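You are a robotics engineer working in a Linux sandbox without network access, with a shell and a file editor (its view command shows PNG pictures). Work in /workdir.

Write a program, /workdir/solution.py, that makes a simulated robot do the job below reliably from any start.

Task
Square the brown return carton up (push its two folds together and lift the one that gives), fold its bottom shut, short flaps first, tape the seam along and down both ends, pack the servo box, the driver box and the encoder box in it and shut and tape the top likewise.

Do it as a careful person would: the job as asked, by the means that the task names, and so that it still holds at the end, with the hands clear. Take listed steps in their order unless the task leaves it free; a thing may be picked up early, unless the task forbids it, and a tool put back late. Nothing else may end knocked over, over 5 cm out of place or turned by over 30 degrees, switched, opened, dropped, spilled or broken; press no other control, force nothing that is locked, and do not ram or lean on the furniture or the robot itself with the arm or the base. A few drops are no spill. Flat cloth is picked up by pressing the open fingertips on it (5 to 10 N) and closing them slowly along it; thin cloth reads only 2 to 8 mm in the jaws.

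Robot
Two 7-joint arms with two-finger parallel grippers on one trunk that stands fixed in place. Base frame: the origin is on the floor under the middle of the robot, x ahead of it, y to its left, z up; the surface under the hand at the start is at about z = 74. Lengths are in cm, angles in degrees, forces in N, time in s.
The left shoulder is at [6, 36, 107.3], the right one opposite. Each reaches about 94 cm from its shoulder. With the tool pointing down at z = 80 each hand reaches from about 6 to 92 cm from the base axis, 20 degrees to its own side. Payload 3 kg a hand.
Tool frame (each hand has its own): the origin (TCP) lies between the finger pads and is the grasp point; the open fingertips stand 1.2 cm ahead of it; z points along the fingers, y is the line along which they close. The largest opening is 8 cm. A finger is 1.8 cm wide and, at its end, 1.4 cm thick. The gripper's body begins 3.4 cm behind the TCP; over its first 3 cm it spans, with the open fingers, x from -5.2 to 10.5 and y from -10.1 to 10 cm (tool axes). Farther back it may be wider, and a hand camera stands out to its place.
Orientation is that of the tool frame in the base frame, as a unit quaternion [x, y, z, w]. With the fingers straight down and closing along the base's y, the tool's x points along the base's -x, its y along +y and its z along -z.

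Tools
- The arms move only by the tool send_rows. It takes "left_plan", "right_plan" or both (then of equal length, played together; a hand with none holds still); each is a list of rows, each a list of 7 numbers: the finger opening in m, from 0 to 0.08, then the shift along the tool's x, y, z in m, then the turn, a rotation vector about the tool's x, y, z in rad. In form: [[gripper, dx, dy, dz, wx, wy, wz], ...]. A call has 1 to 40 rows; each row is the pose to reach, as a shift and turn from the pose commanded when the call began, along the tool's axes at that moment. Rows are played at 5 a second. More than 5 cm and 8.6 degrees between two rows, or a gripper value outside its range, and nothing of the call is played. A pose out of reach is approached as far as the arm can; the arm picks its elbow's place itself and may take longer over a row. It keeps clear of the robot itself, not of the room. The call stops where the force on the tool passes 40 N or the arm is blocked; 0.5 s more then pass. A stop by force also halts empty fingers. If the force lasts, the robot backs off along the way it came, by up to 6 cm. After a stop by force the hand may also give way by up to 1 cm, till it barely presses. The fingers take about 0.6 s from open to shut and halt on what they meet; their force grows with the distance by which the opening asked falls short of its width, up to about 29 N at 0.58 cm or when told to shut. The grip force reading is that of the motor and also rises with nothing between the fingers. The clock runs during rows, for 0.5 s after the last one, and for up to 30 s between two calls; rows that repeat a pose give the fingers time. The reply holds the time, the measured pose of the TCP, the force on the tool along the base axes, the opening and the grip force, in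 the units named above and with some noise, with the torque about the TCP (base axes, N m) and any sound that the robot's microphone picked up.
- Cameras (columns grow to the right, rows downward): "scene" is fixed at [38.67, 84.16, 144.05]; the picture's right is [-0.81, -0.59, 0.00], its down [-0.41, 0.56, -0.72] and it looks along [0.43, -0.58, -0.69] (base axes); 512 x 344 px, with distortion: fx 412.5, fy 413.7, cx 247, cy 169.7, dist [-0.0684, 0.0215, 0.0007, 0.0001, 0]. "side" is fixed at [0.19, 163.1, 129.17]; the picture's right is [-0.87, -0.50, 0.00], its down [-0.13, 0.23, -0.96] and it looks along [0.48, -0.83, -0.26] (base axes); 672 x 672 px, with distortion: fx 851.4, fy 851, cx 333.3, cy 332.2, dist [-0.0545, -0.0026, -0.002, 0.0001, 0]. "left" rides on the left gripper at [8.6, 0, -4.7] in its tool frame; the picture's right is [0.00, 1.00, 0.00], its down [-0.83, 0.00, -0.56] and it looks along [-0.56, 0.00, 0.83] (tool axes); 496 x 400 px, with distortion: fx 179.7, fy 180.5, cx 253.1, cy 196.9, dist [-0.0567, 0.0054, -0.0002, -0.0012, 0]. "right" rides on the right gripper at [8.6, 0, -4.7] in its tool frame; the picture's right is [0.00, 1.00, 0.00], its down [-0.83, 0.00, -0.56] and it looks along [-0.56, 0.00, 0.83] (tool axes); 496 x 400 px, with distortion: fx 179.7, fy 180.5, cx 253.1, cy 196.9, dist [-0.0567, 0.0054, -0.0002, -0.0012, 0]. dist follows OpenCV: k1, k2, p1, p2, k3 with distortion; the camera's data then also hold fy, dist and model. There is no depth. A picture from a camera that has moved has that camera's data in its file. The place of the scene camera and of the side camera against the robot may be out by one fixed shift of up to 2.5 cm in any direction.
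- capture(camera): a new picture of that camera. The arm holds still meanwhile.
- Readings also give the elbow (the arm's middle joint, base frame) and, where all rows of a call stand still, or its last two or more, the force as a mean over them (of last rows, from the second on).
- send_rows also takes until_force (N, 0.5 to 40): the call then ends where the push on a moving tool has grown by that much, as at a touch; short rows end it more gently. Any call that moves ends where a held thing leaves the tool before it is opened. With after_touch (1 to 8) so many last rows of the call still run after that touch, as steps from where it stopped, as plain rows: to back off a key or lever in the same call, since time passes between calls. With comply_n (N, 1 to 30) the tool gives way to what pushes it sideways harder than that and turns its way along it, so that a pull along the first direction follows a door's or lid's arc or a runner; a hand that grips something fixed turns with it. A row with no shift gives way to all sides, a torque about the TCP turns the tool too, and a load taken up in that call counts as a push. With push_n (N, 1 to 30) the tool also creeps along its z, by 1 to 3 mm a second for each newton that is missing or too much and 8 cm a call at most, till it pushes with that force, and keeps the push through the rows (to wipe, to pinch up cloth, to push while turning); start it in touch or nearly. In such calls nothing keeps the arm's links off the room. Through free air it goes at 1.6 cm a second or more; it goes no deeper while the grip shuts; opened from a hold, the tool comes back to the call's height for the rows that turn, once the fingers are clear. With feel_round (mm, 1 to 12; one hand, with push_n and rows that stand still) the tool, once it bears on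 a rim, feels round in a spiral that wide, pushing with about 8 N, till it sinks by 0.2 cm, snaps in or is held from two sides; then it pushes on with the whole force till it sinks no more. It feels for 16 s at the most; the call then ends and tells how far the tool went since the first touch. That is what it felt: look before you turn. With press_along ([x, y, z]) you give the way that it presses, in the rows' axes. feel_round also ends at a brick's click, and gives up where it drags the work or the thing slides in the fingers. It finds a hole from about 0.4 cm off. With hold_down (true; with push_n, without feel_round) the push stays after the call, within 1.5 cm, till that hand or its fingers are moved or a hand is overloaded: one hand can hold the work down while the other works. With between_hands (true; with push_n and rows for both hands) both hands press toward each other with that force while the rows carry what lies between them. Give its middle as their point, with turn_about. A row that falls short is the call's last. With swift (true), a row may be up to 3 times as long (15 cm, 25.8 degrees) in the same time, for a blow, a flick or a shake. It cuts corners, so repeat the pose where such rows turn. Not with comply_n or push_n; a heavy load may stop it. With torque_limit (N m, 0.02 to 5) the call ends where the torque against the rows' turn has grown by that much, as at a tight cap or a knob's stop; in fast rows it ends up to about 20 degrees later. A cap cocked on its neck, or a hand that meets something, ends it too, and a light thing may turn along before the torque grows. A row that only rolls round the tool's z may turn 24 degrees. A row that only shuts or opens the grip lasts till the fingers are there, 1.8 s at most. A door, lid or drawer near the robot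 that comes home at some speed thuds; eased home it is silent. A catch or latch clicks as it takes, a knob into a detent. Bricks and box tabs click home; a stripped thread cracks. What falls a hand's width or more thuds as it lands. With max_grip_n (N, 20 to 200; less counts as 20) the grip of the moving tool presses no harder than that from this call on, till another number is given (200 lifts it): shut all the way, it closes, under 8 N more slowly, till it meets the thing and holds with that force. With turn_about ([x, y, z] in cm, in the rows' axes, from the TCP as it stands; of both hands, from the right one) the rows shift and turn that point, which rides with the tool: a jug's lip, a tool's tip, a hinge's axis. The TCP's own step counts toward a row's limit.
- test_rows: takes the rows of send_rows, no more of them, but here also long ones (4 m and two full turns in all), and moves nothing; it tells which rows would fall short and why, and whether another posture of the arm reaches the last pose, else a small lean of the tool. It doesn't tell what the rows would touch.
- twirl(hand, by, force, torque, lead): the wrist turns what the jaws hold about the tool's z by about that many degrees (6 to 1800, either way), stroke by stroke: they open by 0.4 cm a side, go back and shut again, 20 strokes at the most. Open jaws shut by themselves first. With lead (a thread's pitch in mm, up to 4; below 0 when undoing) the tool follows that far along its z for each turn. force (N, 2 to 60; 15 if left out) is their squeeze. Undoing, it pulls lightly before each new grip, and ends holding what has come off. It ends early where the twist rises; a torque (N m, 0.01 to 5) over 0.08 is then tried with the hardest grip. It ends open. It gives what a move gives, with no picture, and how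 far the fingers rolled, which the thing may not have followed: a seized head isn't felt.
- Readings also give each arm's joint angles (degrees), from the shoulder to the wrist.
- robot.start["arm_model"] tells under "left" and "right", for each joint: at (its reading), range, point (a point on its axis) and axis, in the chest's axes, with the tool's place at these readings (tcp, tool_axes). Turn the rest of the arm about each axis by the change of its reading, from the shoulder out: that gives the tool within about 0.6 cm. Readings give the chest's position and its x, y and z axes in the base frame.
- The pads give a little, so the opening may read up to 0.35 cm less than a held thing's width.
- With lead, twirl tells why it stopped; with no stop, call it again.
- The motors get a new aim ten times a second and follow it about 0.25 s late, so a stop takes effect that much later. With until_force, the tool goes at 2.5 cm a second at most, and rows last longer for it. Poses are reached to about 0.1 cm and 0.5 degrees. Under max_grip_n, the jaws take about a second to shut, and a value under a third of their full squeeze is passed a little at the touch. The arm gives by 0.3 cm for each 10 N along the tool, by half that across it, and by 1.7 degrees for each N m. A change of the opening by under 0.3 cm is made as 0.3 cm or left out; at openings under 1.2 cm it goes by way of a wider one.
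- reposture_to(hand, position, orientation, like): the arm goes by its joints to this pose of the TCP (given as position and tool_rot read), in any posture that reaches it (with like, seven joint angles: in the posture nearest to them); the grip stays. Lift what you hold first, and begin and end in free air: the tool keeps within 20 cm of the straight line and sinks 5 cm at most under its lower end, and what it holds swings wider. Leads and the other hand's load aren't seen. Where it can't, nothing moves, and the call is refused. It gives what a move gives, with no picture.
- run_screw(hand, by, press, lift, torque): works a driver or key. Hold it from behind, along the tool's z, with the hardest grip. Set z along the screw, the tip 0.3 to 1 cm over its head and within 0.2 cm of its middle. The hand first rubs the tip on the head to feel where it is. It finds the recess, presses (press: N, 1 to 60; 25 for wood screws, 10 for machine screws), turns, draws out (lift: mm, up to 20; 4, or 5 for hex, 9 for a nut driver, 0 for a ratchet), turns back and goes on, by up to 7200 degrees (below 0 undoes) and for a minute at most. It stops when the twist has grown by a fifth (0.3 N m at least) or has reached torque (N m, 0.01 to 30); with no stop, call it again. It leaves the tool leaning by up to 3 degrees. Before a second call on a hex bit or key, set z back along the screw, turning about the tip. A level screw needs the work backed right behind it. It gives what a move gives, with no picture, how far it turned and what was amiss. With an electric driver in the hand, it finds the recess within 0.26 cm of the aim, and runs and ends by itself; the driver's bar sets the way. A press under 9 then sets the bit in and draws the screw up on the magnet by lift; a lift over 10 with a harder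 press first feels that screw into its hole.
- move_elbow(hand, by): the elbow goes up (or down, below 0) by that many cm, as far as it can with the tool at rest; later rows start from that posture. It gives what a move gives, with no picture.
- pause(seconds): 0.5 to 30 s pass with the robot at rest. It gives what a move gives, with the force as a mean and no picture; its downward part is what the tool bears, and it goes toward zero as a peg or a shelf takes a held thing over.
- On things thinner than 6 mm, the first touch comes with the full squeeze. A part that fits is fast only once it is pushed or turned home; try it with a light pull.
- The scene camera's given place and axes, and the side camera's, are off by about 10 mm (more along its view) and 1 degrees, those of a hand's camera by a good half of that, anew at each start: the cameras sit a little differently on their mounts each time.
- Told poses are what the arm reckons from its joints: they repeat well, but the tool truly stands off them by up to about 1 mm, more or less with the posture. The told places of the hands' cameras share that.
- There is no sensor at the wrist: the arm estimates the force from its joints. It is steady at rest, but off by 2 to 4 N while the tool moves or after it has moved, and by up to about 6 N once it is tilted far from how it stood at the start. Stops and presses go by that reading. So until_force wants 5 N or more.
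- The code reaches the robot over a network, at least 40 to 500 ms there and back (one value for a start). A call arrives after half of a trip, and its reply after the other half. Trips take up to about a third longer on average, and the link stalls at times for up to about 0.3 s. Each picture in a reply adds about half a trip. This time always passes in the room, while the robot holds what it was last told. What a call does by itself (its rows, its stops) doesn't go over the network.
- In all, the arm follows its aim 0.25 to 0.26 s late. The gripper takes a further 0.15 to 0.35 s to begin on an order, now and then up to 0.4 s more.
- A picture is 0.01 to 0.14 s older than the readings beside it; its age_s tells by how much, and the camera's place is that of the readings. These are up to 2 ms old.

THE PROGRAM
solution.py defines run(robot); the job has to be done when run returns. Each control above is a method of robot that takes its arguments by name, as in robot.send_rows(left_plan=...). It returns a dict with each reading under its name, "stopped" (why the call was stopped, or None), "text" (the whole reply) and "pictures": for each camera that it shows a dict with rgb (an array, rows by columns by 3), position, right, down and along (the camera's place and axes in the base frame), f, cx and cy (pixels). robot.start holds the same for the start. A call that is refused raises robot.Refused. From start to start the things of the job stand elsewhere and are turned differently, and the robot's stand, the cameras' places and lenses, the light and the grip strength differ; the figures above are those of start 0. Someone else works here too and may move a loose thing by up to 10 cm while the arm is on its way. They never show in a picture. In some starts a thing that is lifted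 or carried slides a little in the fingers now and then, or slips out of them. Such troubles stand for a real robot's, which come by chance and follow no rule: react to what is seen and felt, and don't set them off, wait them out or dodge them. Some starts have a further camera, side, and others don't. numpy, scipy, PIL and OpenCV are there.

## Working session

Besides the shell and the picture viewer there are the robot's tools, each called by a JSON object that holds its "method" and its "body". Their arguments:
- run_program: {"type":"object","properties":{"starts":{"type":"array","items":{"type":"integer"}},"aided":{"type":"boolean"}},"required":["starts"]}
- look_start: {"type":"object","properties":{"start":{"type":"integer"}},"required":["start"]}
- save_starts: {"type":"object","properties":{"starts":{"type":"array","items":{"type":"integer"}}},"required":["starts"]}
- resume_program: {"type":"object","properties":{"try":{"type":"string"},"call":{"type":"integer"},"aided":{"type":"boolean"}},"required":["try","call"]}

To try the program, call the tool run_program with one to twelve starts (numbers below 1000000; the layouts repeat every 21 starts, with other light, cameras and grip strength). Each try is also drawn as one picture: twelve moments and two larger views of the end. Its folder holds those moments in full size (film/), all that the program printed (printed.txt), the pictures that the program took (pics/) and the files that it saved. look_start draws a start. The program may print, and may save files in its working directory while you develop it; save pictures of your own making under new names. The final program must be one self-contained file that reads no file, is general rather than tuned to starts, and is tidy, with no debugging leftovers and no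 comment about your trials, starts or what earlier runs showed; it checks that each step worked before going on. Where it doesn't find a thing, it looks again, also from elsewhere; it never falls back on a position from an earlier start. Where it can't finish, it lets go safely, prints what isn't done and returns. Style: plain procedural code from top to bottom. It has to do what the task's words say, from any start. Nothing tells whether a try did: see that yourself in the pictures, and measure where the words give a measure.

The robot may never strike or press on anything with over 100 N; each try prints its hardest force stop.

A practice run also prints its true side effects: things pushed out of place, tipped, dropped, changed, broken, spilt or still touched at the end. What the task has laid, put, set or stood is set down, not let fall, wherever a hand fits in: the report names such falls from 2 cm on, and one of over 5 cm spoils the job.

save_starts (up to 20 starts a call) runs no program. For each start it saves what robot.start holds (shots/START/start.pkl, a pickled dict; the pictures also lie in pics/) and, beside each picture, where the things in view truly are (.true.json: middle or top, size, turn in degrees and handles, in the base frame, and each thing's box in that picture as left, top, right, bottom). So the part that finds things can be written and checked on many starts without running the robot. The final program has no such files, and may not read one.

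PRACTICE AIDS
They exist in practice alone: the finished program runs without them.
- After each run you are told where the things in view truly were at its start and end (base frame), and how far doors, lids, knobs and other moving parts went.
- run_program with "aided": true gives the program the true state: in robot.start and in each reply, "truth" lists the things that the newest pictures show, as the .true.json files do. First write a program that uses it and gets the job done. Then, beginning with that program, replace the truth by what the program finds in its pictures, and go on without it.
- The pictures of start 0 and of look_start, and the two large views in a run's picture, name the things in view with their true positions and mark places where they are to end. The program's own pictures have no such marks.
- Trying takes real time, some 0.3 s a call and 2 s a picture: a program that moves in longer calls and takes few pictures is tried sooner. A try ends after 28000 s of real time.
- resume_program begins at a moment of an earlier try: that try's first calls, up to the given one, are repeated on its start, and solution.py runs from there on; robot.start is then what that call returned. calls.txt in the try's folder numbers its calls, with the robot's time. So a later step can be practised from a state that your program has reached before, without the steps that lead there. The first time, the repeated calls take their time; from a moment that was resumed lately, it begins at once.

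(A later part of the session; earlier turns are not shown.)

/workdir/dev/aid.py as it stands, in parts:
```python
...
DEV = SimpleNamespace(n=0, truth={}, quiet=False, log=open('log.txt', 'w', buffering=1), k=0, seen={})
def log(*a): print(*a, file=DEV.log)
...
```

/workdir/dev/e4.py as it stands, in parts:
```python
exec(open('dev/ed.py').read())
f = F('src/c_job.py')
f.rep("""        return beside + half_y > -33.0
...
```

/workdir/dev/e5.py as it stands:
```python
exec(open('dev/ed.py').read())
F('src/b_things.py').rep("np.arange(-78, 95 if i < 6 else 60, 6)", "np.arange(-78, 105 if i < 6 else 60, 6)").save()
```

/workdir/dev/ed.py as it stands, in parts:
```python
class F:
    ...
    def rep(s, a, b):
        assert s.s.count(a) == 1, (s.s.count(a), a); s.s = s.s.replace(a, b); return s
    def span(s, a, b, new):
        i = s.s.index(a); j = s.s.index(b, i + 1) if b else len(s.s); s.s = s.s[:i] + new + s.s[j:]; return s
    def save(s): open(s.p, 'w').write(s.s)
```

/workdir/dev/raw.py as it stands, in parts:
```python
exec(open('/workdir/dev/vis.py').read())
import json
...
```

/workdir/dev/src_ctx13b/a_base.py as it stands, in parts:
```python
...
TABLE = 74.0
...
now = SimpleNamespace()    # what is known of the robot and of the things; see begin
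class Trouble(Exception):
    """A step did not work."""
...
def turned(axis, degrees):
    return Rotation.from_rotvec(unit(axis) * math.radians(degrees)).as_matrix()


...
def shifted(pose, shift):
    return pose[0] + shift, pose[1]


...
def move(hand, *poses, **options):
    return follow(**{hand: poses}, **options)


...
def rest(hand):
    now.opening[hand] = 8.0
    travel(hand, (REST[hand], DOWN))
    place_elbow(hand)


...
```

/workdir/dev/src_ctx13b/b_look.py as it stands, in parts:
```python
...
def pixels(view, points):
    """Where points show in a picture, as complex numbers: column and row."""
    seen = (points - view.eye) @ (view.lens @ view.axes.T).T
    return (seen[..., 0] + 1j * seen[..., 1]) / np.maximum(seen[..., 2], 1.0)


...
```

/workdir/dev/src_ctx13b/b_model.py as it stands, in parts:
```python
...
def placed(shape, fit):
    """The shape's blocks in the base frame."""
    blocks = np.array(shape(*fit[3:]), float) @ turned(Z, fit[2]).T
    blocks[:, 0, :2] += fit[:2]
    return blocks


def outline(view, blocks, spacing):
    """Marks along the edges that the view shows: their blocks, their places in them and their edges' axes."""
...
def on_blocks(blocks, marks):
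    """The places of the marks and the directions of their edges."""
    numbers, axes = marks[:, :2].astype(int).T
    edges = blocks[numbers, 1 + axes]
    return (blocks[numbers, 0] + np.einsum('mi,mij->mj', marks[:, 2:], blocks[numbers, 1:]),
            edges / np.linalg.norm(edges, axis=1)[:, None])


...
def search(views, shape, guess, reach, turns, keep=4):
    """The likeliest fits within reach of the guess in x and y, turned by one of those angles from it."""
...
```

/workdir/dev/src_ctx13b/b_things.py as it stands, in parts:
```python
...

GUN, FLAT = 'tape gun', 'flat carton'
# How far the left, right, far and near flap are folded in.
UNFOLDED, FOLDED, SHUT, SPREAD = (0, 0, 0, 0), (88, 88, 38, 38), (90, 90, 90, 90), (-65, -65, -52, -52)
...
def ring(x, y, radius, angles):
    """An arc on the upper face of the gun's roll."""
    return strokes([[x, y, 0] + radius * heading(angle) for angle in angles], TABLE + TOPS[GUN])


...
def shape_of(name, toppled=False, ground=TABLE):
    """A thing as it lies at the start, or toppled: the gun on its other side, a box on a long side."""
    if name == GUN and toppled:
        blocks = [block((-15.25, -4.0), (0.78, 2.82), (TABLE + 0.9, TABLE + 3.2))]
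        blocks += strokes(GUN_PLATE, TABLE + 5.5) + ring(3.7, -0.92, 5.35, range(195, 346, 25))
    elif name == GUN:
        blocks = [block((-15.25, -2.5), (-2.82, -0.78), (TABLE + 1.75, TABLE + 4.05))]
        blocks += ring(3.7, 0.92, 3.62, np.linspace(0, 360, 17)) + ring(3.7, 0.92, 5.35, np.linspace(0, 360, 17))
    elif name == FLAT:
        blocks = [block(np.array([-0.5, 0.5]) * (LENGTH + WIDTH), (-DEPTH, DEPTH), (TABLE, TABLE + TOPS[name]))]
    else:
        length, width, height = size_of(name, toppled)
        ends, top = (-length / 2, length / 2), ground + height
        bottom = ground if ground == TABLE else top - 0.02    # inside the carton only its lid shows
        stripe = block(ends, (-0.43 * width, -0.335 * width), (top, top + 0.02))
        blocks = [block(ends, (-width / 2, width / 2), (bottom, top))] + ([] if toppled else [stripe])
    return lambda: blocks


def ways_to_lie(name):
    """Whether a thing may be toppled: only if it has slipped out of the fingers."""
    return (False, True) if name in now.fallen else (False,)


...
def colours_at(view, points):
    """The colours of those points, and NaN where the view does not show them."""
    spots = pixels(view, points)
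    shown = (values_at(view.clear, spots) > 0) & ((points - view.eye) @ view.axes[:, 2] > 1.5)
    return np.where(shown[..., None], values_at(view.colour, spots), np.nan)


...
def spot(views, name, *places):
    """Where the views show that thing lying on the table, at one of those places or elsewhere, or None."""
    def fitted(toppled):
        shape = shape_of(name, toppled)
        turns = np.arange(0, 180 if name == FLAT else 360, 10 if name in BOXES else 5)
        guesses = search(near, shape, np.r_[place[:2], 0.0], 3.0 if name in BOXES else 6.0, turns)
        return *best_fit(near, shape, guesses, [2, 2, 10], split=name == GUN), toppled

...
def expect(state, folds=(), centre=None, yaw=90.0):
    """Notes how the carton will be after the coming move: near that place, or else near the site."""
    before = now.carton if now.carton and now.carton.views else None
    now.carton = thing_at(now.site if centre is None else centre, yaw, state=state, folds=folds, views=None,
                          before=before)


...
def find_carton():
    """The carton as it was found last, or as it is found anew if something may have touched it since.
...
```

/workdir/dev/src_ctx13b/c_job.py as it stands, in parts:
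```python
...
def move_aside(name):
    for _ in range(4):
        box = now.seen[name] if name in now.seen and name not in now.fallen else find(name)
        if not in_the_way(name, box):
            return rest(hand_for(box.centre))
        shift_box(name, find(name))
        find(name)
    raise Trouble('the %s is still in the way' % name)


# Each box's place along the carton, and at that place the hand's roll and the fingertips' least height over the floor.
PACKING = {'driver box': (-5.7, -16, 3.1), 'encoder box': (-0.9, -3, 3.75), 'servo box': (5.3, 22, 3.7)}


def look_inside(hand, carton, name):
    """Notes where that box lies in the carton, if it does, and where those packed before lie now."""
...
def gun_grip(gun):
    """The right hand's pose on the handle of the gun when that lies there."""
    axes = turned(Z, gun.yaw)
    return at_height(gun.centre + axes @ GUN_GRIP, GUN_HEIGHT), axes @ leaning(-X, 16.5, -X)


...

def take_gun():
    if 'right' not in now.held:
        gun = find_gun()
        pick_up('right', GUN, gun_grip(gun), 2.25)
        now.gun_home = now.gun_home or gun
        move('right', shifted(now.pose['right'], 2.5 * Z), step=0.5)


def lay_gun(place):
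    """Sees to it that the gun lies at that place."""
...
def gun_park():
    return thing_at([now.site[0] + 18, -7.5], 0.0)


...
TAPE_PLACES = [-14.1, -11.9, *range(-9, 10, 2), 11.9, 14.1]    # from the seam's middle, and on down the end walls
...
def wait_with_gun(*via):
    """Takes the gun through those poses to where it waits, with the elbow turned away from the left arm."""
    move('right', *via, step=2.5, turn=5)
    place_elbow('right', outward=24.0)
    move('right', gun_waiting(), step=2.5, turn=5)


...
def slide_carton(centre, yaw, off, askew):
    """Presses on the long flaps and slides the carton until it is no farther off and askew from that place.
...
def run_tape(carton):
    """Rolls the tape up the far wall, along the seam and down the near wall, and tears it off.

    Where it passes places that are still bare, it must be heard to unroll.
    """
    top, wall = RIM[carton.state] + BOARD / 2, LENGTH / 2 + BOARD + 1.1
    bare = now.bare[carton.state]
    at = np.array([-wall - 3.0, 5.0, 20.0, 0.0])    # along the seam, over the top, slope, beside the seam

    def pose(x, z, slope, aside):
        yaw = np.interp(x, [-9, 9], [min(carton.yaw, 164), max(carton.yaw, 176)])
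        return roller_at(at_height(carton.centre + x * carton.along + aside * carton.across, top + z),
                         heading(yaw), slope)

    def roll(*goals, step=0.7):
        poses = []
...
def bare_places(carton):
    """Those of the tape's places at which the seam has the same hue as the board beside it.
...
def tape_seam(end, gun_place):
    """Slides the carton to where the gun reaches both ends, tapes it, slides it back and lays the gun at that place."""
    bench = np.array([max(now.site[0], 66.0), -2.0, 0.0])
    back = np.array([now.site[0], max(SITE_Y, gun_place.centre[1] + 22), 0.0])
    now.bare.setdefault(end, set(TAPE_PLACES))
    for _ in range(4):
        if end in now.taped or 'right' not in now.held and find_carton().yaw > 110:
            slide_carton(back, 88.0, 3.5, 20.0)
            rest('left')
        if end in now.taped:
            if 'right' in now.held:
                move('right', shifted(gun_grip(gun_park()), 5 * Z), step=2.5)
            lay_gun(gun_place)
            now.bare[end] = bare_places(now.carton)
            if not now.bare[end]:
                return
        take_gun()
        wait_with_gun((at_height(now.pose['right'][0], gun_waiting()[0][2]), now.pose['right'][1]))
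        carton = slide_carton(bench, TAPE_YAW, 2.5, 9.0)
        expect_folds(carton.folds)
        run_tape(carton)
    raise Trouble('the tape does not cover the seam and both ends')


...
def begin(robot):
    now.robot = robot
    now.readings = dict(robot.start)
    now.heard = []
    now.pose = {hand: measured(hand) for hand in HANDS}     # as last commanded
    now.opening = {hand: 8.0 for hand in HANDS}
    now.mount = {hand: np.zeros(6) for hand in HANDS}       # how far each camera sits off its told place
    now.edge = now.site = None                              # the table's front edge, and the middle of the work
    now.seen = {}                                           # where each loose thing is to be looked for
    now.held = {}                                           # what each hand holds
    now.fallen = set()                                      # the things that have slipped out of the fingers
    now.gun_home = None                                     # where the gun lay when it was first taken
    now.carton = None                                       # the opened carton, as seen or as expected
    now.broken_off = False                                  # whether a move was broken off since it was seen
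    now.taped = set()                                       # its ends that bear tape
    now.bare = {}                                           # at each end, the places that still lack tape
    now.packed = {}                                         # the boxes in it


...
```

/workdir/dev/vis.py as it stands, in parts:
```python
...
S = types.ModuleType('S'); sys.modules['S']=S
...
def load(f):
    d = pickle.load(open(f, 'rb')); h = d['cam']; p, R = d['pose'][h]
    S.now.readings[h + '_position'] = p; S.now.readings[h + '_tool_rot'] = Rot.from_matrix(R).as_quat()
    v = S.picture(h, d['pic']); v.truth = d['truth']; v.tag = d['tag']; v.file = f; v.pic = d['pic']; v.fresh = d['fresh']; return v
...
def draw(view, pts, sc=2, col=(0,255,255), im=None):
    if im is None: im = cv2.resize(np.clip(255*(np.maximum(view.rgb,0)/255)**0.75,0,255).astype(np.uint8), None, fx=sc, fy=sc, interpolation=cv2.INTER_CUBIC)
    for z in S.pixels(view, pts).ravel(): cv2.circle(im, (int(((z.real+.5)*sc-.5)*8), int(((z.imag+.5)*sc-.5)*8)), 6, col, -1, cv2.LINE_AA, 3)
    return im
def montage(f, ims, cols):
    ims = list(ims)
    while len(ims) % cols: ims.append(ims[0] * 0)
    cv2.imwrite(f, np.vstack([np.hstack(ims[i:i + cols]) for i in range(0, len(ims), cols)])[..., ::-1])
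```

```bash
cd /workdir && cat > dev/sw.py <<'EOF'
import glob,re,pickle,sys
import numpy as np
for d in sorted(glob.glob('/workdir/runs/09[0-9]_*')+glob.glob('/workdir/runs/10[0-9]_*')):
    try: L=open(d+'/log.txt').read().splitlines()
    except: continue
    sw=None; out=[]; grip=None
    for l in L:
        m=re.search(r'sw(-?[\d.]+),(-?[\d.]+)',l)
        if m: sw=(float(m[1]),float(m[2]))
        m=re.search(r'grip right ([\d.]+)',l)
        if m and float(m[1])>24: grip=float(m[1])
        if ' run_tape:' in l and ' R' in l and 'o2.' in l and (not out or out[-1][0]<int(l.split()[0])-12): out.append((int(l.split()[0]),sw))
    fs=sorted(glob.glob(d+'/look_0[2-9]*right.pkl'))
    mo=None
    if fs:
        try: mo=pickle.load(open(fs[0],'rb'))['mount']
        except Exception as e: mo=None
    print(d.split('/')[-1],grip,None if mo is None else np.round(mo,1),' '.join('%.0f'%o[1][0] for o in out if o[1]))
EOF
python3 dev/sw.py | tail -100
```

```text
090_start141 32.0 None 17Traceback (most recent call last):
  File "/workdir/dev/sw.py", line 18, in <module>
    print(d.split('/')[-1],grip,None if mo is None else np.round(mo,1),' '.join('%.0f'%o[1][0] for o in out if o[1]))
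                                                        ~~~~~~~~^^^^^^
    return _wrapfunc(a, 'round', decimals=decimals, out=out)
    return _wrapit(obj, method, *args, **kwds)
    result = getattr(arr, method)(*args, **kwds)
TypeError: unsupported operand type(s) for *: 'dict' and 'float'
```

```bash
cd /workdir && sed -i "s/\['mount'\]/['mount']['right']/" dev/sw.py && python3 dev/sw.py | tail -100
```

```text
090_start141 32.0 None 17
091_start156 42.4 [ 0.1  0.3 -0.  -0.5  0.1 -0. ] 17 17
091_start157 32.8 [ 0.8 -0.1  0.7 -0.1  0.6  0. ] 17 17
091_start158 30.8 [ 0.5 -0.1  1.1 -0.7 -0.7 -0. ] 19 18
091_start159 40.4 [ 0.  -0.2  0.5 -0.4  0.4 -0.6] 17 17 17
091_start160 26.7 [ 0.1  0.4  0.  -0.6  0.4 -0.3] 18 17
091_start161 39.2 [-0.3 -0.1  0.9 -0.4 -0.1  0.3] 16 17 17 17 17
091_start162 35.7 [ 0.4  0.2  0.7 -0.5  0.   0.1] 16 17
091_start163 24.3 [-0.1  0.7  0.6  0.1 -0.   0.1] 
091_start164 40.6 [-0.4  0.1 -0.   0.2  0.4 -0.2] 17 17
091_start165 24.4 [ 0.2 -0.4  0.   0.2 -0.1  0.2] 19 20
091_start166 43.0 [ 0.2  0.1 -1.2  0.1 -0.1  0.5] 17 17
091_start167 31.9 [ 0.2  0.2 -0.3  0.1  0.3 -0.3] 17 17
092_start163 24.2 [-0.1  0.7  0.6  0.1 -0.   0.1] 18
093_start168 38.5 [ 0.5 -1.1  0.4 -0.4 -0.5 -0. ] 17 17
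093_start169 40.8 [-0.3  0.1 -0.3 -0.6 -0.3 -0. ] 17 17
093_start170 42.2 [ 0.  -0.3  1.1 -1.2  0.4 -0.2] 16 17
093_start171 30.1 [ 0.1  0.6  0.4 -0.3  0.4 -0.7] 17 17
093_start172 37.1 [-0.1  0.1  1.1  0.   0.8  0. ] 17 17
093_start173 None [-0.4 -0.6 -0.3 -0.5 -0.6 -0.1] 18 18
093_start174 27.3 [-0.3 -0.   0.3  0.2 -0.2  0.4] 18 18
093_start175 41.0 [-0.  -0.1  1.2 -0.6 -0.4  0. ] 17 17
093_start176 36.5 [-0.2 -0.2  0.8 -0.4  0.9  0.6] 16 16
093_start177 24.3 [-0.6 -0.4 -0.7 -0.3  0.1 -0.4] 18 18
093_start178 36.1 [ 0.4  0.  -1.  -0.1  0.3 -0. ] 17 17
093_start179 None [-0.7  0.3 -0.7 -0.1 -0.4  0.2] 18 18
094_start172 37.2 [-0.1  0.1  1.1  0.   0.8  0. ] 17
095_start180 29.8 [-0.4 -0.3  0.2  0.8  0.5 -0.1] 17 17
095_start181 44.2 [-0.3 -0.2  0.1  0.   0.4 -0.1] 16 16
095_start182 26.9 [-0.3  0.1  0.7 -0.5  0.4 -0.2] 18 18
095_start183 36.0 [-0.1  0.1 -0.4 -0.5  0.5  0.2] 17 17
095_start184 32.1 [ 0.3  0.1 -0.6 -0.1  0.6 -0.5] 17 17
095_start185 26.1 [-0.9 -0.2  0.4 -0.3  0.5  0.2] 18 18
095_start186 28.2 [-0.1  0.5 -0.3 -0.4  0.8 -0.1] 17 17
095_start190 36.1 [-0.1  0.1  0.8 -0.   0.1  0.2] 17 16
095_start192 None [ 0.1 -0.1  0.   0.2 -0.2  0.2] 19 19
095_start196 39.9 [-0.   0.1  0.3 -0.1 -0.5  0.9] 
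095_start197 None [ 0.2 -0.2  0.2  0.2  0.1  0.5] 18 18
095_start199 43.1 [-0.7 -0.3  0.7 -0.2 -0.1 -0.4] 16 17
096_start196 None None 
097_start196 None None 
098_start200 29.1 [-0.2 -0.4 -1.6 -1.   0.1  0.1] 17 17
098_start201 26.2 [-0.   0.3  0.   0.3  0.4 -0.1] 17 18
098_start202 24.1 [0.1 0.3 0.2 0.2 0.2 0.2] 19 18
098_start203 41.0 [-0.6 -0.7  0.4 -0.  -0.  -0.2] 17 16
098_start204 34.2 [-0.4  0.6  0.1 -0.2 -0.7  0. ] 17 18
098_start205 38.9 [ 0.2 -0.3  0.2  0.2 -0.2  0.1] 17 17
098_start206 32.9 [-0.1  0.1  0.7 -0.1  0.4 -1.1] 17 17
098_start207 30.3 [-0.7 -0.6  0.3 -0.2  0.5 -0. ] 18 17
098_start208 44.9 [ 0.1  0.   0.4 -0.4 -0.2 -0.2] 16 17
098_start209 39.4 [ 0.2 -0.3 -1.   0.  -0.1 -0.3] 17 17
098_start217 None [-0.1  0.5  1.6 -0.3  0.3 -0.1] 18 19
098_start219 41.7 [-0.3  0.2 -0.5 -0.   0.6  0.6] 16 17
101_start1003 39.1 [ 0.6  0.1  0.2 -0.2 -0.1  0.2] 16 17
101_start1005 40.8 [-0.3 -0.   1.5 -0.4 -0.1  0.2] 17 17
101_start221 24.3 [-0.4 -0.4  1.2 -0.7  0.2 -0.6] 18 17
101_start222 39.1 [ 0.3  0.8  0.6 -0.2  0.3  0.2] 17 17
101_start223 36.8 [-0.3  0.4  0.5  0.   0.   0. ] 17 16
101_start224 39.0 [-0.  -1.   0.6  0.4  0.4  0.1] 17 16
101_start225 36.3 [ 0.2  0.5 -1.2 -0.5 -0.3 -0.5] 17 17
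101_start226 26.4 [ 0.1 -0.3  0.3 -0.6 -0.2  0.1] 18 20
101_start227 34.1 [-0.  -0.3 -0.3  0.3  0.5 -0. ] 32 35 36
101_start228 25.0 [ 0.3  0.1  0.9 -0.4  0.1 -0.2] 18 17 18
101_start229 25.0 [-0.1  0.4  1.   0.2  0.9 -0.8] 18 18
101_start230 34.2 [-0.4  0.6  1.3 -0.  -0.2 -0.4] 17 17
```

```bash
cd /workdir && cat dev/gx; sed -n 120,128p runs/101_start227/calls.txt | cut -c1-200; cat > solution.py <<'EOF'
import cv2
def run(robot):
    for cam in ('right','scene','side'):
        try:
            r = robot.capture(camera=cam)
            cv2.imwrite('see_%s.png' % cam, r['pictures'][cam]['rgb'][..., ::-1])
        except Exception as e: print(cam, e)
    print([t for t in r.get('truth') or [] if 'gun' in t['name']], r['right_position'], r['right_tool_rot'])
EOF
```

```text
#!/bin/sh
# gx STEP RUN file.py : resume state before STEP of RUN and run experiment(robot) from file
/workdir/dev/go $1 $1 $2 >/tmp/gx.txt; cat /tmp/gx.txt
cat $3 >> /workdir/solution.py
cat >> /workdir/solution.py <<'EOT'
def steps(): return [('experiment', experiment)] * 20
EOT
120 312.4 s capture
121 315.2 s send_rows
122 316.7 s send_rows
123 318.4 s send_rows
124 319.5 s send_rows
125 321.0 s reposture_to
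126 322.9 s send_rows
127 325.6 s send_rows
128 328.2 s send_rows
```

{"method": "resume_program", "body": {"try": "101_start227", "call": 126, "aided": true}}

```text
start 227: the program crashed; ended at 324 s after 3 calls; force stops 0; side effects: pk gun is still touched; picture: runs/102_start227/film.png
truly, at the start (base frame, cm): brown return carton middle [70.8, 38.4, 74.2], turned -112.0 degrees; servo box middle [61.6, 70.7, 76.1], turned 102.0 degrees; brown return carton inside top [67.1, 39.9, 81.3], turned -112.0 degrees; driver box middle [83.3, 67.5, 75.5], turned 32.0 degrees; encoder box middle [63.0, -22.4, 75.7], turned -22.0 degrees; brown return carton right bottom flap middle [57.3, 25.5, 74.4], turned to -0.0 degrees (shut 90.0, open 0.0); brown return carton back bottom flap middle [58.1, 28.4, 75.1], turned to 0.0 degrees (shut 90.0, open 0.0); brown return carton back wall middle [65.6, 25.4, 75.1], turned to 178.0 degrees (shut 90.0, open 0.0); red tape gun middle [74.4, 5.4, 76.9], turned 3.0 degrees; brown return carton back top flap middle [73.2, 22.4, 75.1], turned to 0.0 degrees (shut 90.0, open 0.0)
truly, at the end (base frame, cm): brown return carton middle [56.9, 18.7, 85.6], turned -89.0 degrees; servo box middle [61.6, 70.7, 76.1], turned 102.0 degrees; brown return carton inside top [64.1, 18.9, 89.6], turned -89.0 degrees; driver box middle [83.3, 67.5, 75.5], turned 32.0 degrees; encoder box middle [63.0, -22.4, 75.7], turned -22.0 degrees; red tape gun middle [85.9, -19.5, 79.7], turned 23.0 degrees; brown return carton front bottom flap middle [59.3, 18.8, 92.9], turned to 41.5 degrees (shut 90.0, open 0.0); brown return carton left bottom flap middle [63.8, 25.2, 89.5], turned to 95.7 degrees (shut 90.0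, open 0.0); brown return carton left wall middle [63.9, 28.7, 85.6], turned to 87.2 degrees (shut 90.0, open 0.0); brown return carton back bottom flap middle [68.9, 18.3, 92.9], turned to 41.1 degrees (shut 90.0, open 0.0); brown return carton right bottom flap middle [64.4, 11.9, 89.5], turned to 94.5 degrees (shut 90.0, open 0.0); brown return carton back wall middle [71.3, 18.4, 85.6], turned to 92.8 degrees (shut 90.0, open 0.0); brown return carton left top flap middle [63.9, 28.7, 77.9], turned to 0.0 degrees (shut 90.0, open 0.0); brown return carton front top flap middle [56.9, 18.7, 77.5], turned to 0.2 degrees (shut 90.0, open 0.0); brown return carton right wall middle [64.3, 8.4, 85.6], turned to 87.2 degrees (shut 90.0, open 0.0); brown return carton right top flap middle [64.3, 8.4, 77.9], turned to -0.0 degrees (shut 90.0, open 0.0)
truly, parts that move: brown return carton right bottom flap turns from 90 (shut) to 0 (open) degrees: -0 at the start, -0 to 156.8 on the way, 94.5 at the end; brown return carton back bottom flap turns from 90 (shut) to 0 (open) degrees: 0 at the start, 0 to 82.6 on the way, 41.1 at the end; brown return carton back wall turns from 90 (shut) to 0 (open) degrees: 178 at the start, 48 to 178 on the way, 92.8 at the end; brown return carton back top flap turns from 90 (shut) to 0 (open) degrees: 0 at the start, 0 to 2.6 on the way, 1.6 at the end; brown return carton left bottom flap turns from 90 (shut) to 0 (open) degrees: 0 at the start, 0 to 158.6 on the way, 95.7 at the end; brown return carton front bottom flap turns from 90 (shut) to 0 (open) degrees: 0 at the start, 0 to 83.7 on the way, 41.5 at the end; brown return carton left wall turns from 90 (shut) to 0 (open) degrees: 2 at the start, 2 to 132 on the way, 87.2 at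 the end; brown return carton left top flap turns from 90 (shut) to 0 (open) degrees: 0 at the start, 0 to 0 on the way, 0 at the end
Traceback (most recent call last):
  File "solution.py", line 8, in run
    print([t for t in r.get('truth') or [] if 'gun' in t['name']], r['right_position'], r['right_tool_rot'])
                                                                   ~^^^^^^^^^^^^^^^^^^
KeyError: 'right_position'
```

```bash
cd /workdir && ls runs/102_start227 && python3 -c "
import cv2,numpy as np
a=cv2.imread('runs/102_start227/see_right.png'); b=cv2.imread('runs/102_start227/see_scene.png')
a=cv2.resize(a,None,fx=1.6,fy=1.6); b=cv2.resize(b,None,fx=1.8,fy=1.8)
h=max(a.shape[0],b.shape[0]); o=np.zeros((h,a.shape[1]+b.shape[1],3),np.uint8); o[:a.shape[0],:a.shape[1]]=a; o[:b.shape[0],a.shape[1]:]=b
cv2.imwrite('/tmp/v.png',o)"
```

```text
calls.txt
film
film.png
pics
printed.txt
see_right.png
see_scene.png
see_side.png
solution.py
```

View /tmp/v.png

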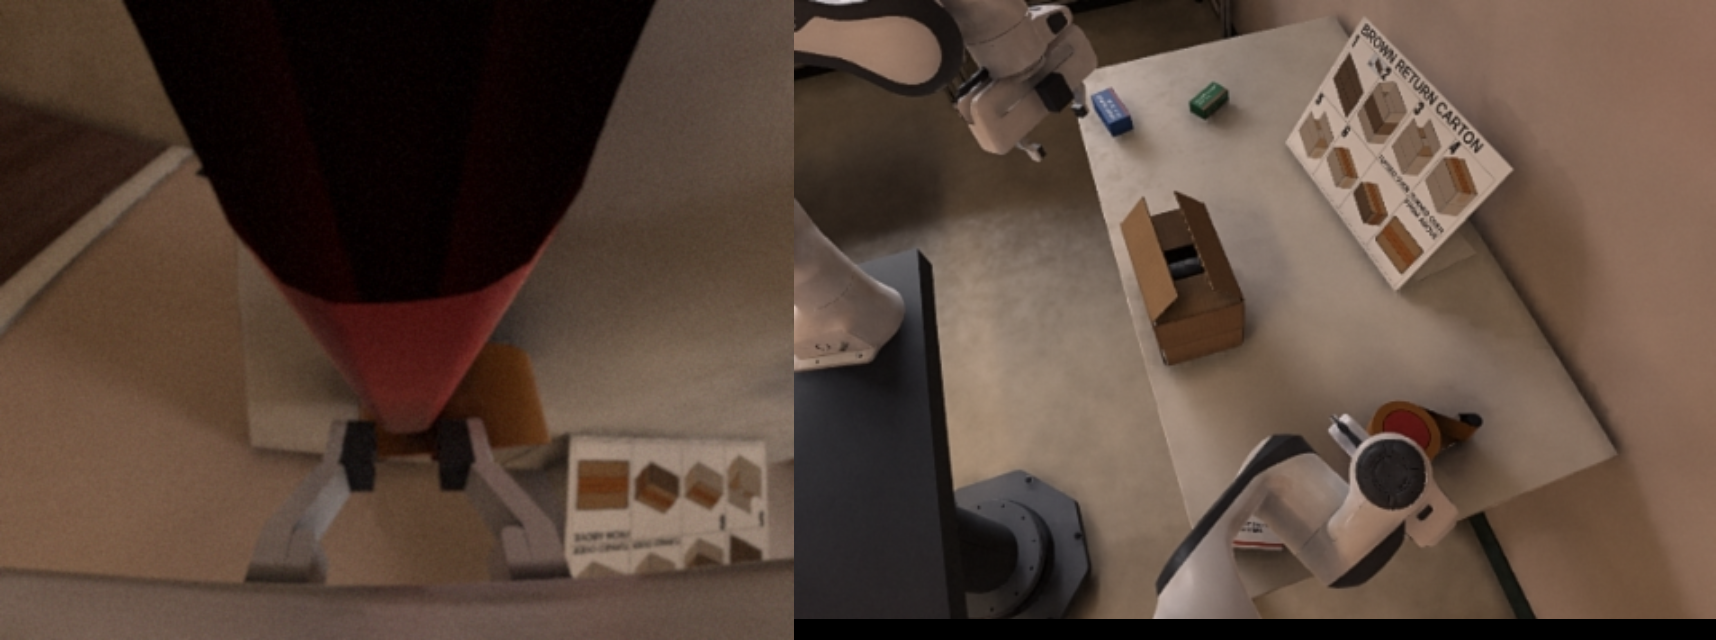

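```bash
cd /workdir && ls runs/101_start227/film; ls runs/101_start227/look_* | tail -32 | head -14; cat dev/vis.py; cat dev/ed.py
```

```text
00_0s.png
01_29s.png
02_71s.png
03_96s.png
04_128s.png
05_195s.png
06_282s.png
07_354s.png
08_444s.png
09_556s.png
10_770s.png
11_873s.png
runs/101_start227/look_113_survey_left.pkl
runs/101_start227/look_114_survey_right.pkl
runs/101_start227/look_115_survey_left.pkl
runs/101_start227/look_116_survey_right.pkl
runs/101_start227/look_117_survey_left.pkl
runs/101_start227/look_118_survey_right.pkl
runs/101_start227/look_119_survey_left.pkl
runs/101_start227/look_120_survey_right.pkl
runs/101_start227/look_121_survey_left.pkl
runs/101_start227/look_122_survey_right.pkl
runs/101_start227/look_123_survey_left.pkl
runs/101_start227/look_124_survey_right.pkl
runs/101_start227/look_125_survey_left.pkl
runs/101_start227/look_126_survey_right.pkl
import types, glob, pickle, time, sys, numpy as np, cv2, os
from scipy.spatial.transform import Rotation as Rot
S = types.ModuleType('S'); sys.modules['S']=S
exec(compile(''.join(open(f).read() for f in sorted(glob.glob('/workdir/src/*.py'))),'/workdir/view/all.py','exec'), S.__dict__)
open('/workdir/view/all.py','w').write(''.join(open(f).read() for f in sorted(glob.glob('/workdir/src/*.py'))))
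np.set_printoptions(precision=2, suppress=True, linewidth=170)
vars(S.now).update(readings={}, heard=[], held={}, seen={}, edge=None, site=None, carton=None, broken_off=False, taped=set(), bare={}, packed={}, gun_home=None, fallen=set(), pose={}, opening={}, mount=dict(left=np.zeros(6), right=np.zeros(6)))
def load(f):
    d = pickle.load(open(f, 'rb')); h = d['cam']; p, R = d['pose'][h]
    S.now.readings[h + '_position'] = p; S.now.readings[h + '_tool_rot'] = Rot.from_matrix(R).as_quat()
    v = S.picture(h, d['pic']); v.truth = d['truth']; v.tag = d['tag']; v.file = f; v.pic = d['pic']; v.fresh = d['fresh']; return v
def looks(run, pat='*'): return [load(f) for f in sorted(glob.glob('%s/look_*_%s.pkl' % (run, pat)))]
def calib(run):
    c = '/workdir/dev/mounts.pkl'; M = pickle.load(open(c, 'rb')) if os.path.exists(c) else {}
    k = run.split('start')[-1]
    if k not in M:
        for h in S.HANDS: S.calibrate(looks(run, 'survey_' + h)[:6])
        M[k] = dict(S.now.mount); pickle.dump(M, open(c, 'wb'))
    S.now.mount.update(M[k])
def draw(view, pts, sc=2, col=(0,255,255), im=None):
    if im is None: im = cv2.resize(np.clip(255*(np.maximum(view.rgb,0)/255)**0.75,0,255).astype(np.uint8), None, fx=sc, fy=sc, interpolation=cv2.INTER_CUBIC)
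    for z in S.pixels(view, pts).ravel(): cv2.circle(im, (int(((z.real+.5)*sc-.5)*8), int(((z.imag+.5)*sc-.5)*8)), 6, col, -1, cv2.LINE_AA, 3)
    return im
def montage(f, ims, cols):
    ims = list(ims)
    while len(ims) % cols: ims.append(ims[0] * 0)
    cv2.imwrite(f, np.vstack([np.hstack(ims[i:i + cols]) for i in range(0, len(ims), cols)])[..., ::-1])
class F:
    def __init__(s, name): s.p = '/workdir/' + name; s.s = open(s.p).read()
    def rep(s, a, b):
        assert s.s.count(a) == 1, (s.s.count(a), a); s.s = s.s.replace(a, b); return s
    def span(s, a, b, new):
        i = s.s.index(a); j = s.s.index(b, i + 1) if b else len(s.s); s.s = s.s[:i] + new + s.s[j:]; return s
    def save(s): open(s.p, 'w').write(s.s)
```

```bash
cd /workdir && cat > dev/t.py <<'EOF'
exec(open('/workdir/dev/vis.py').read())
fs=sorted(glob.glob('runs/101_start227/look_*'))
sel=[f for f in fs if 200<pickle.load(open(f,'rb'))['call']<240]
d=pickle.load(open(sel[0],'rb')); S.now.mount.update(d['mount'])
print(d['truth']['red tape gun'])
ims=[]
for f in sel:
    v=load(f); c=np.array([81.7,6.4,78.6])
    if not np.isfinite(S.colours_at(v,c)[0]): continue
    im=draw(v,np.array([c]),sc=3); z=S.pixels(v,c); x,y=int(z.real*3),int(z.imag*3)
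    im=cv2.copyMakeBorder(im,300,300,300,300,0)[y:y+500+50,x:x+600]
    cv2.putText(im,f.split('/')[-1],(5,20),0,0.6,(255,255,0),1); ims.append(im)
montage('/tmp/v.png',ims[:9],3)
EOF
python3 dev/t.py
```

```text
{'name': 'red tape gun', 'centre': [81.7, 6.4, 78.6], 'size': [30.7, 12.5, 5.8], 'yaw': -82.0, 'tilt': 90, 'foot_top_z': [70.6, 86.5], 'handles': [[80.4, 15.4, 75.8]]}
```

View /tmp/v.png

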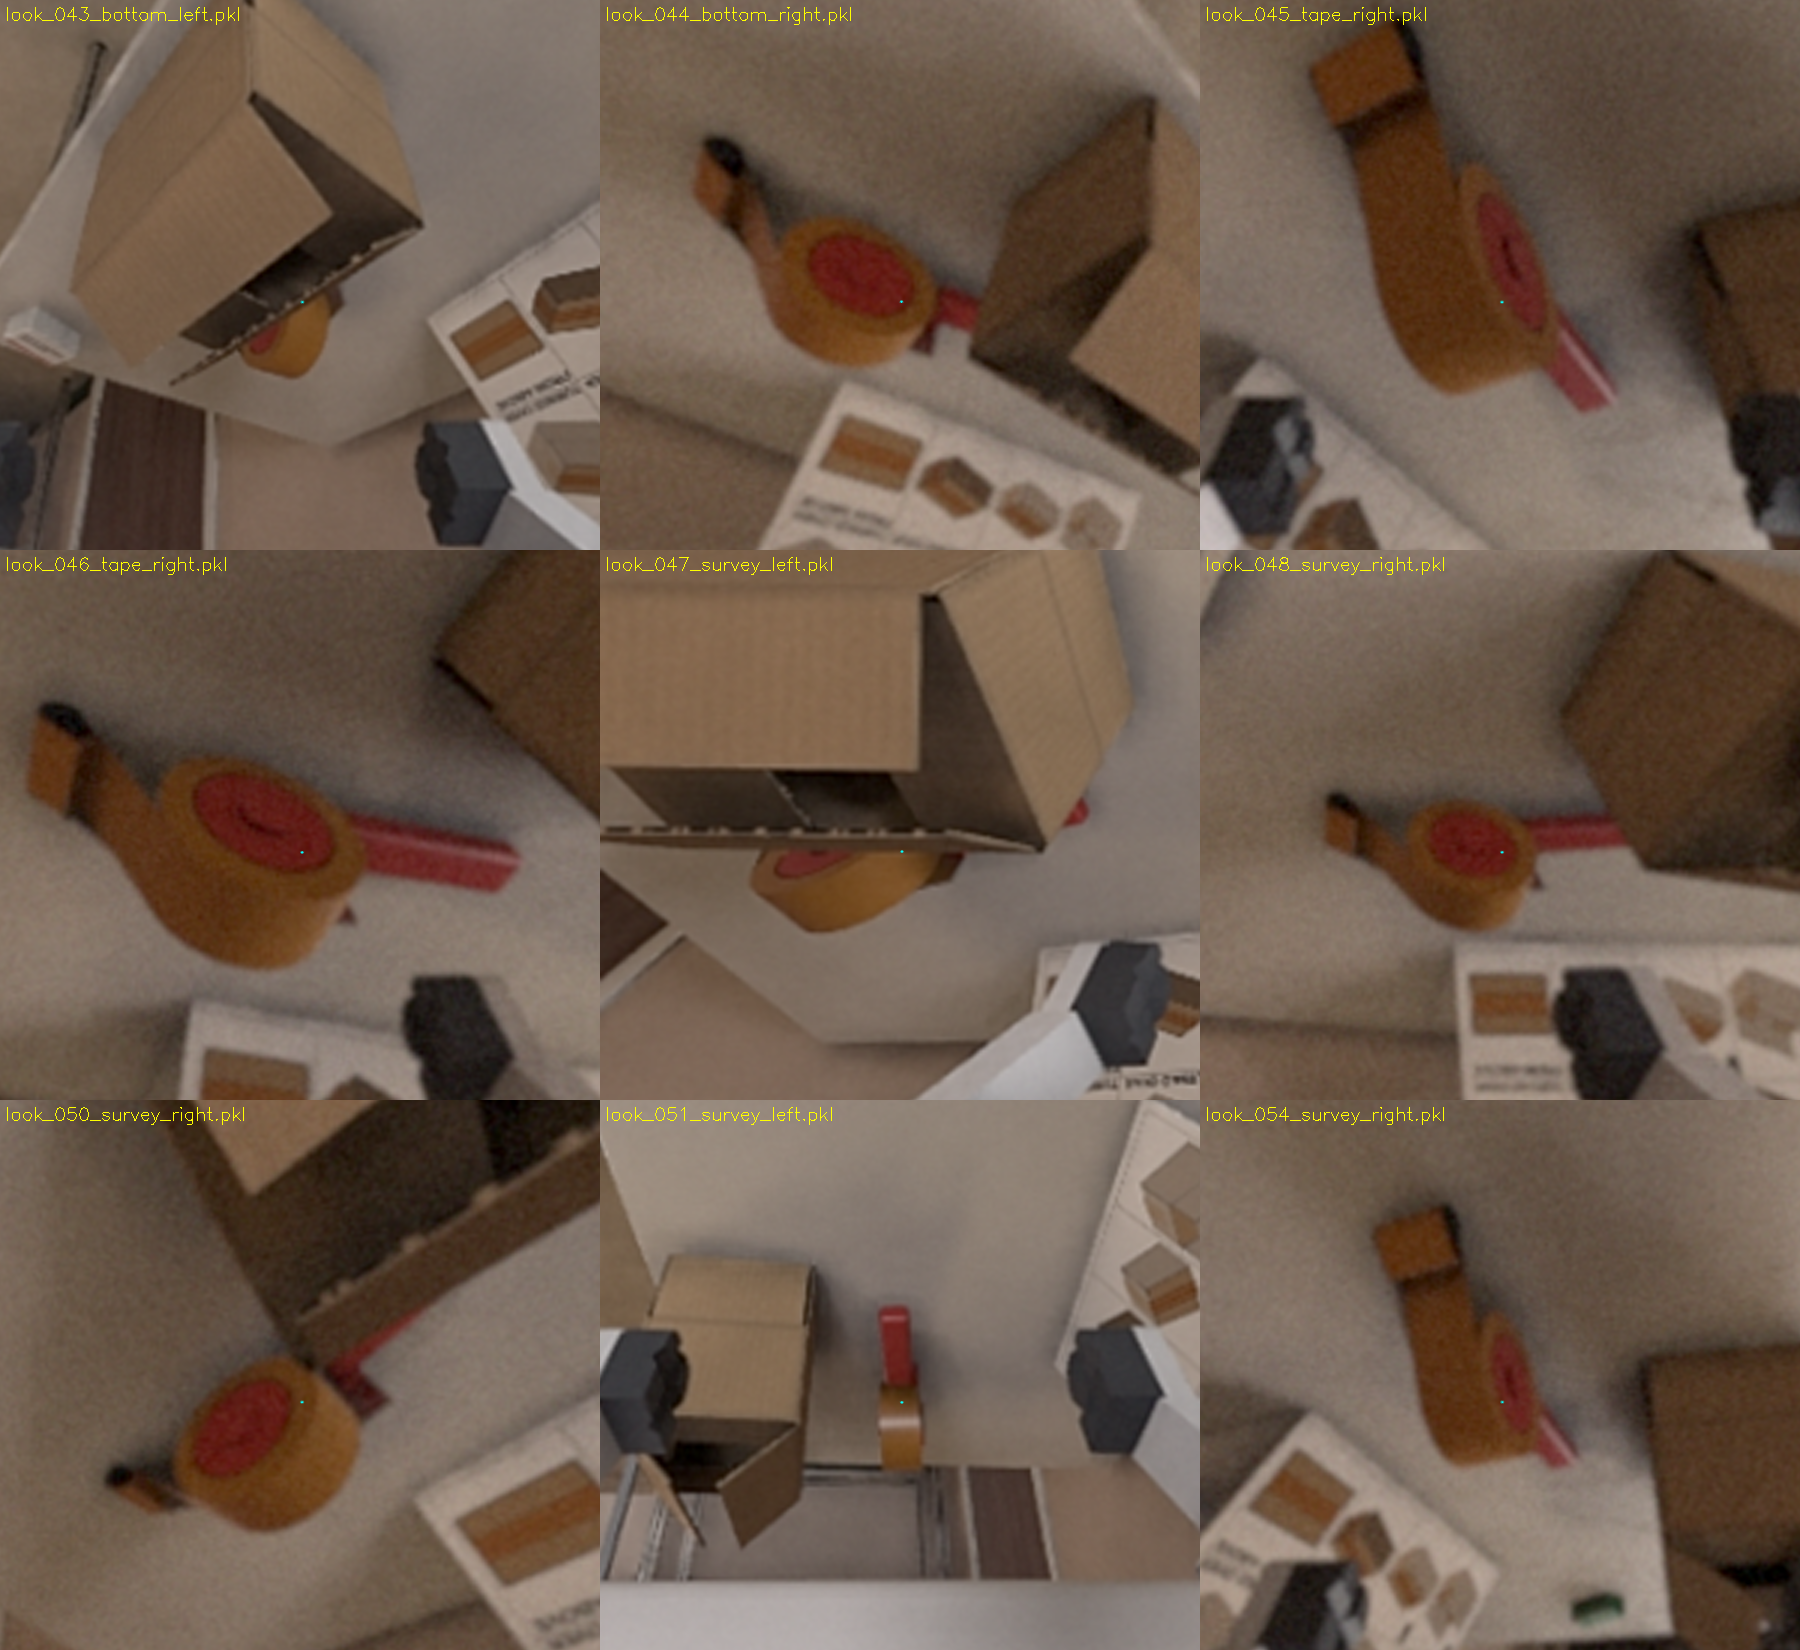

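```bash
cd /workdir && cp -r src dev/src_ctx14a && cat > /tmp/e.py <<'EOF'
exec(open('/workdir/dev/ed.py').read())
f=F('src/b_things.py')
f.rep("""GUN, FLAT = 'tape gun', 'flat carton'
""","""GUN, FLAT, ON_EDGE = 'tape gun', 'flat carton', 'on edge'
""")
f.rep('''    """A thing as it lies at the start, or toppled: the gun on its other side, a box on a long side."""
    if name == GUN and toppled:
''','''    """A thing as it lies at the start, or toppled: a box on a long side, the gun on its other side or ON_EDGE."""
    if toppled == ON_EDGE:    # the upper halves of the roll's two rims
        rim = np.array(ring(0, 0, 5.35, range(0, 181, 15))) @ turned(X, 90).T
        blocks = [[(TABLE + 5.7) * Z + (corner * [1, 0, 1]) + side * Y, *edges]
                  for corner, *edges in rim for side in (-2.4, 2.4)]
    elif name == GUN and toppled:
''')
f.rep('''    return (False, True) if name in now.fallen else (False,)
''','''    return [False] + [True, ON_EDGE][:(name in now.fallen) * (1 + (name == GUN))]
''')
f.rep("split=name == GUN), toppled","split=name == GUN and toppled != ON_EDGE), toppled")
f.save()
EOF
python3 /tmp/e.py && cat > dev/t.py <<'EOF'
exec(open('/workdir/dev/vis.py').read())
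fs=sorted(glob.glob('runs/101_start227/look_*'))
d=pickle.load(open(fs[50],'rb')); S.now.mount.update(d['mount']); S.now.edge=d['edge']; S.now.fallen={S.GUN}
bf=S.best_fit
def best_fit(*a,**k):
    r=bf(*a,**k); print('    ',round(r[0],2),r[1]); return r
S.best_fit=best_fit
ims=[]
for a,b,pl in ((44,46,[np.array([77.8,-2.4,0])]),(46,58,[]),(58,70,[]),(70,82,[])):
    vs=[load(f) for f in fs[a:b]]; print([v.file[-20:] for v in vs][:2])
    t=time.time(); g=S.spot(vs,S.GUN,*pl); print(g and (g.centre,g.yaw,g.toppled,g.score),time.time()-t)
    if g and a==44:
        for v in vs:
            bl=S.placed(S.shape_of(S.GUN,g.toppled),np.r_[g.centre[:2],g.yaw]); ims.append(draw(v,S.on_blocks(bl,S.outline(v,bl,0.6))[0]))
if ims: montage('/tmp/v.png',ims,2)
EOF
python3 dev/t.py
```

```text
['k_045_tape_right.pkl', 'k_046_tape_right.pkl']
     0.11 [82.04  0.01 70.15]
     0.12 [81.88  1.7  90.07]
     0.68 [82.07  3.16 97.75]
(array([82.07,  3.16,  0.  ]), np.float64(97.74618219288186), 'on edge', np.float64(0.6815734334057434)) 2.144335985183716
['_047_survey_left.pkl', '048_survey_right.pkl']
     0.28 [ 80.8    6.4  266.69]
     0.16 [ 79.69   4.45 275.19]
     0.71 [82.04  2.91 96.56]
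(array([82.04,  2.91,  0.  ]), np.float64(96.56427274211507), 'on edge', np.float64(0.7078574514997137)) 4.066278696060181
['_059_survey_left.pkl', '060_survey_right.pkl']
     0.29 [ 80.85   7.11 265.9 ]
     0.16 [ 79.58   4.3  275.06]
     0.73 [ 82.13   2.9  276.42]
(array([82.13,  2.9 ,  0.  ]), np.float64(-83.58109236671413), 'on edge', np.float64(0.7268329607131454)) 4.1627256870269775
['_071_survey_left.pkl', '072_survey_right.pkl']
     0.18 [ 80.52   6.52 257.15]
     0.15 [ 82.06   6.1  279.29]
     0.68 [ 82.06   2.94 276.48]
(array([82.06,  2.94,  0.  ]), np.float64(-83.52024088677791), 'on edge', np.float64(0.6808347771826773)) 3.997143507003784
```

```bash
cd /workdir && cat > dev/slips.py <<'EOF'
import glob,re,sys
n=0
for d in sorted(glob.glob('/workdir/runs/[01][0-9][0-9]_*')):
    k=int(d.split('/')[-1][:3])
    if k<int(sys.argv[1]): continue
    try: L=open(d+'/log.txt').read().splitlines()
    except: continue
    n+=1; hold=False
    for i,l in enumerate(L):
        if l.startswith('TROUBLE') and ('left the tool' in l or 'slipped' in l):
            prev=L[i-1]
            if 'sw' not in ' '.join(L[max(0,i-4):i]) and 'gun' not in l: continue
            land=[m for x in L[i:i+30] for m in re.findall(r'\[red t_[^\]]*\]',x)]
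            print(d.split('/')[-1], l[:14], prev.split()[1], re.findall(r'R[\d.,-]+',prev), land[:1], 'DONE' if 'DONE' in open(d+'/printed.txt').read() else 'no')
print(n)
EOF
python3 dev/slips.py 75
```

```text
079_start124 TROUBLE 16 347 tape_seam:1463 ['R71.1,-17.4,92.7'] ['[red t_74.5,-17.8,76.9_y4_t0]'] no
083_start130 TROUBLE 16 370 tape_seam:1554 ['R72.2,-15.9,90.4'] ['[red t_77.0,-15.1,76.9_y17_t0]'] DONE
083_start133 TROUBLE 16 374 tape_seam:1554 ['R66.0,-23.9,104.0'] [] no
083_start137 TROUBLE 16 419 put_down:816 ['R70.4,-2.6,82.5'] ['[red t_76.2,-7.2,76.9_y2_t0]'] DONE
091_start159 TROUBLE 16 448 tape_seam:1570 ['R79.0,-13.5,82.5'] ['[red t_85.2,-17.1,76.9_y12_t0]'] DONE
092_start163 TROUBLE 8 159  place_elbow:233 ['R76.1,-9.1,83.2'] ['[red t_79.6,-9.8,76.9_y10_t0]'] no
092_start163 TROUBLE 8 191  press_flaps:1447 [] [] no
093_start178 TROUBLE 16 584 wait_with_gun:1418 ['R83.0,-22.5,83.5'] ['[red t_83.8,-18.5,76.9_y43_t0]'] DONE
094_start172 TROUBLE 8 186  wait_with_gun:1425 ['R83.0,-22.5,83.6'] [] DONE
098_start203 TROUBLE 8 213  tape_seam:1632 ['R81.8,-9.5,81.9'] ['[red t_87.1,-13.2,76.9_y13_t0]'] DONE
098_start205 TROUBLE 8 223  tape_seam:1632 ['R80.0,-15.7,82.8'] ['[red t_83.1,-15.3,76.9_y35_t0]'] DONE
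101_start227 TROUBLE 8 189  roll:1552 ['R77.8,-2.4,113.5'] ['[red t_81.6,6.4,78.6_y-82_t90]'] no
101_start230 TROUBLE 8 178  wait_with_gun:1463 ['R77.1,-9.2,83.5'] ['[red t_81.0,-8.7,76.9_y6_t0]'] DONE
113
```

```bash
cd /workdir && cp src/b_things.py dev/b_things_onedge.txt && cp dev/src_ctx14a/b_things.py src/b_things.py && cat > /tmp/e.py <<'EOF'
exec(open('/workdir/dev/ed.py').read())
f=F('src/c_job.py')
f.rep("""    bare = now.bare[carton.state]
""","""    bare = now.bare.setdefault(carton.state, set(TAPE_PLACES))
""")
f.span("""    now.bare.setdefault(end, set(TAPE_PLACES))
    for _ in range(4):""","""        take_gun()
        wait_with_gun((at""","""    for _ in range(4):
        begun = end in now.bare
        if begun or 'right' not in now.held and find_carton().yaw > 110:
            slide_carton(back, 88.0, 3.5, 20.0)
            rest('left')
        if begun:    # also after a run that failed, since the gun may have turned in the jaws
            if 'right' in now.held:
                move('right', shifted(gun_grip(gun_park()), 5 * Z), step=2.5)
            lay_gun(gun_place)
        if end in now.taped:
            now.bare[end] = bare_places(now.carton)
            if not now.bare[end]:
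                return
""")
f.rep("# at each end, the places that still lack tape","# once an end is begun, its places that lack tape")
f.save()
EOF
python3 /tmp/e.py && cat > dev/x1.py <<'EOF'
_tape_seam = tape_seam
def experiment():
    if not hasattr(DEV, 'once'):
        DEV.once = 1
        now.held['right'] = SimpleNamespace(name=GUN, pose=gun_grip(gun_park()), width=2.25)
        now.opening['right'] = 0.0
        now.bare['bottom'] = set(TAPE_PLACES)
        expect('bottom', (92, 89, 44, 49), np.array([66.2, -2.0, 0]), 172)
        raise Trouble('the tape did not unroll')
    tape_seam('bottom', gun_park())
EOF
dev/go 8 8 101_start227 5; cat dev/x1.py >> solution.py; echo "def steps(): return [('experiment', experiment)] * 20" >> solution.py
```

```text
resume at call 114
```

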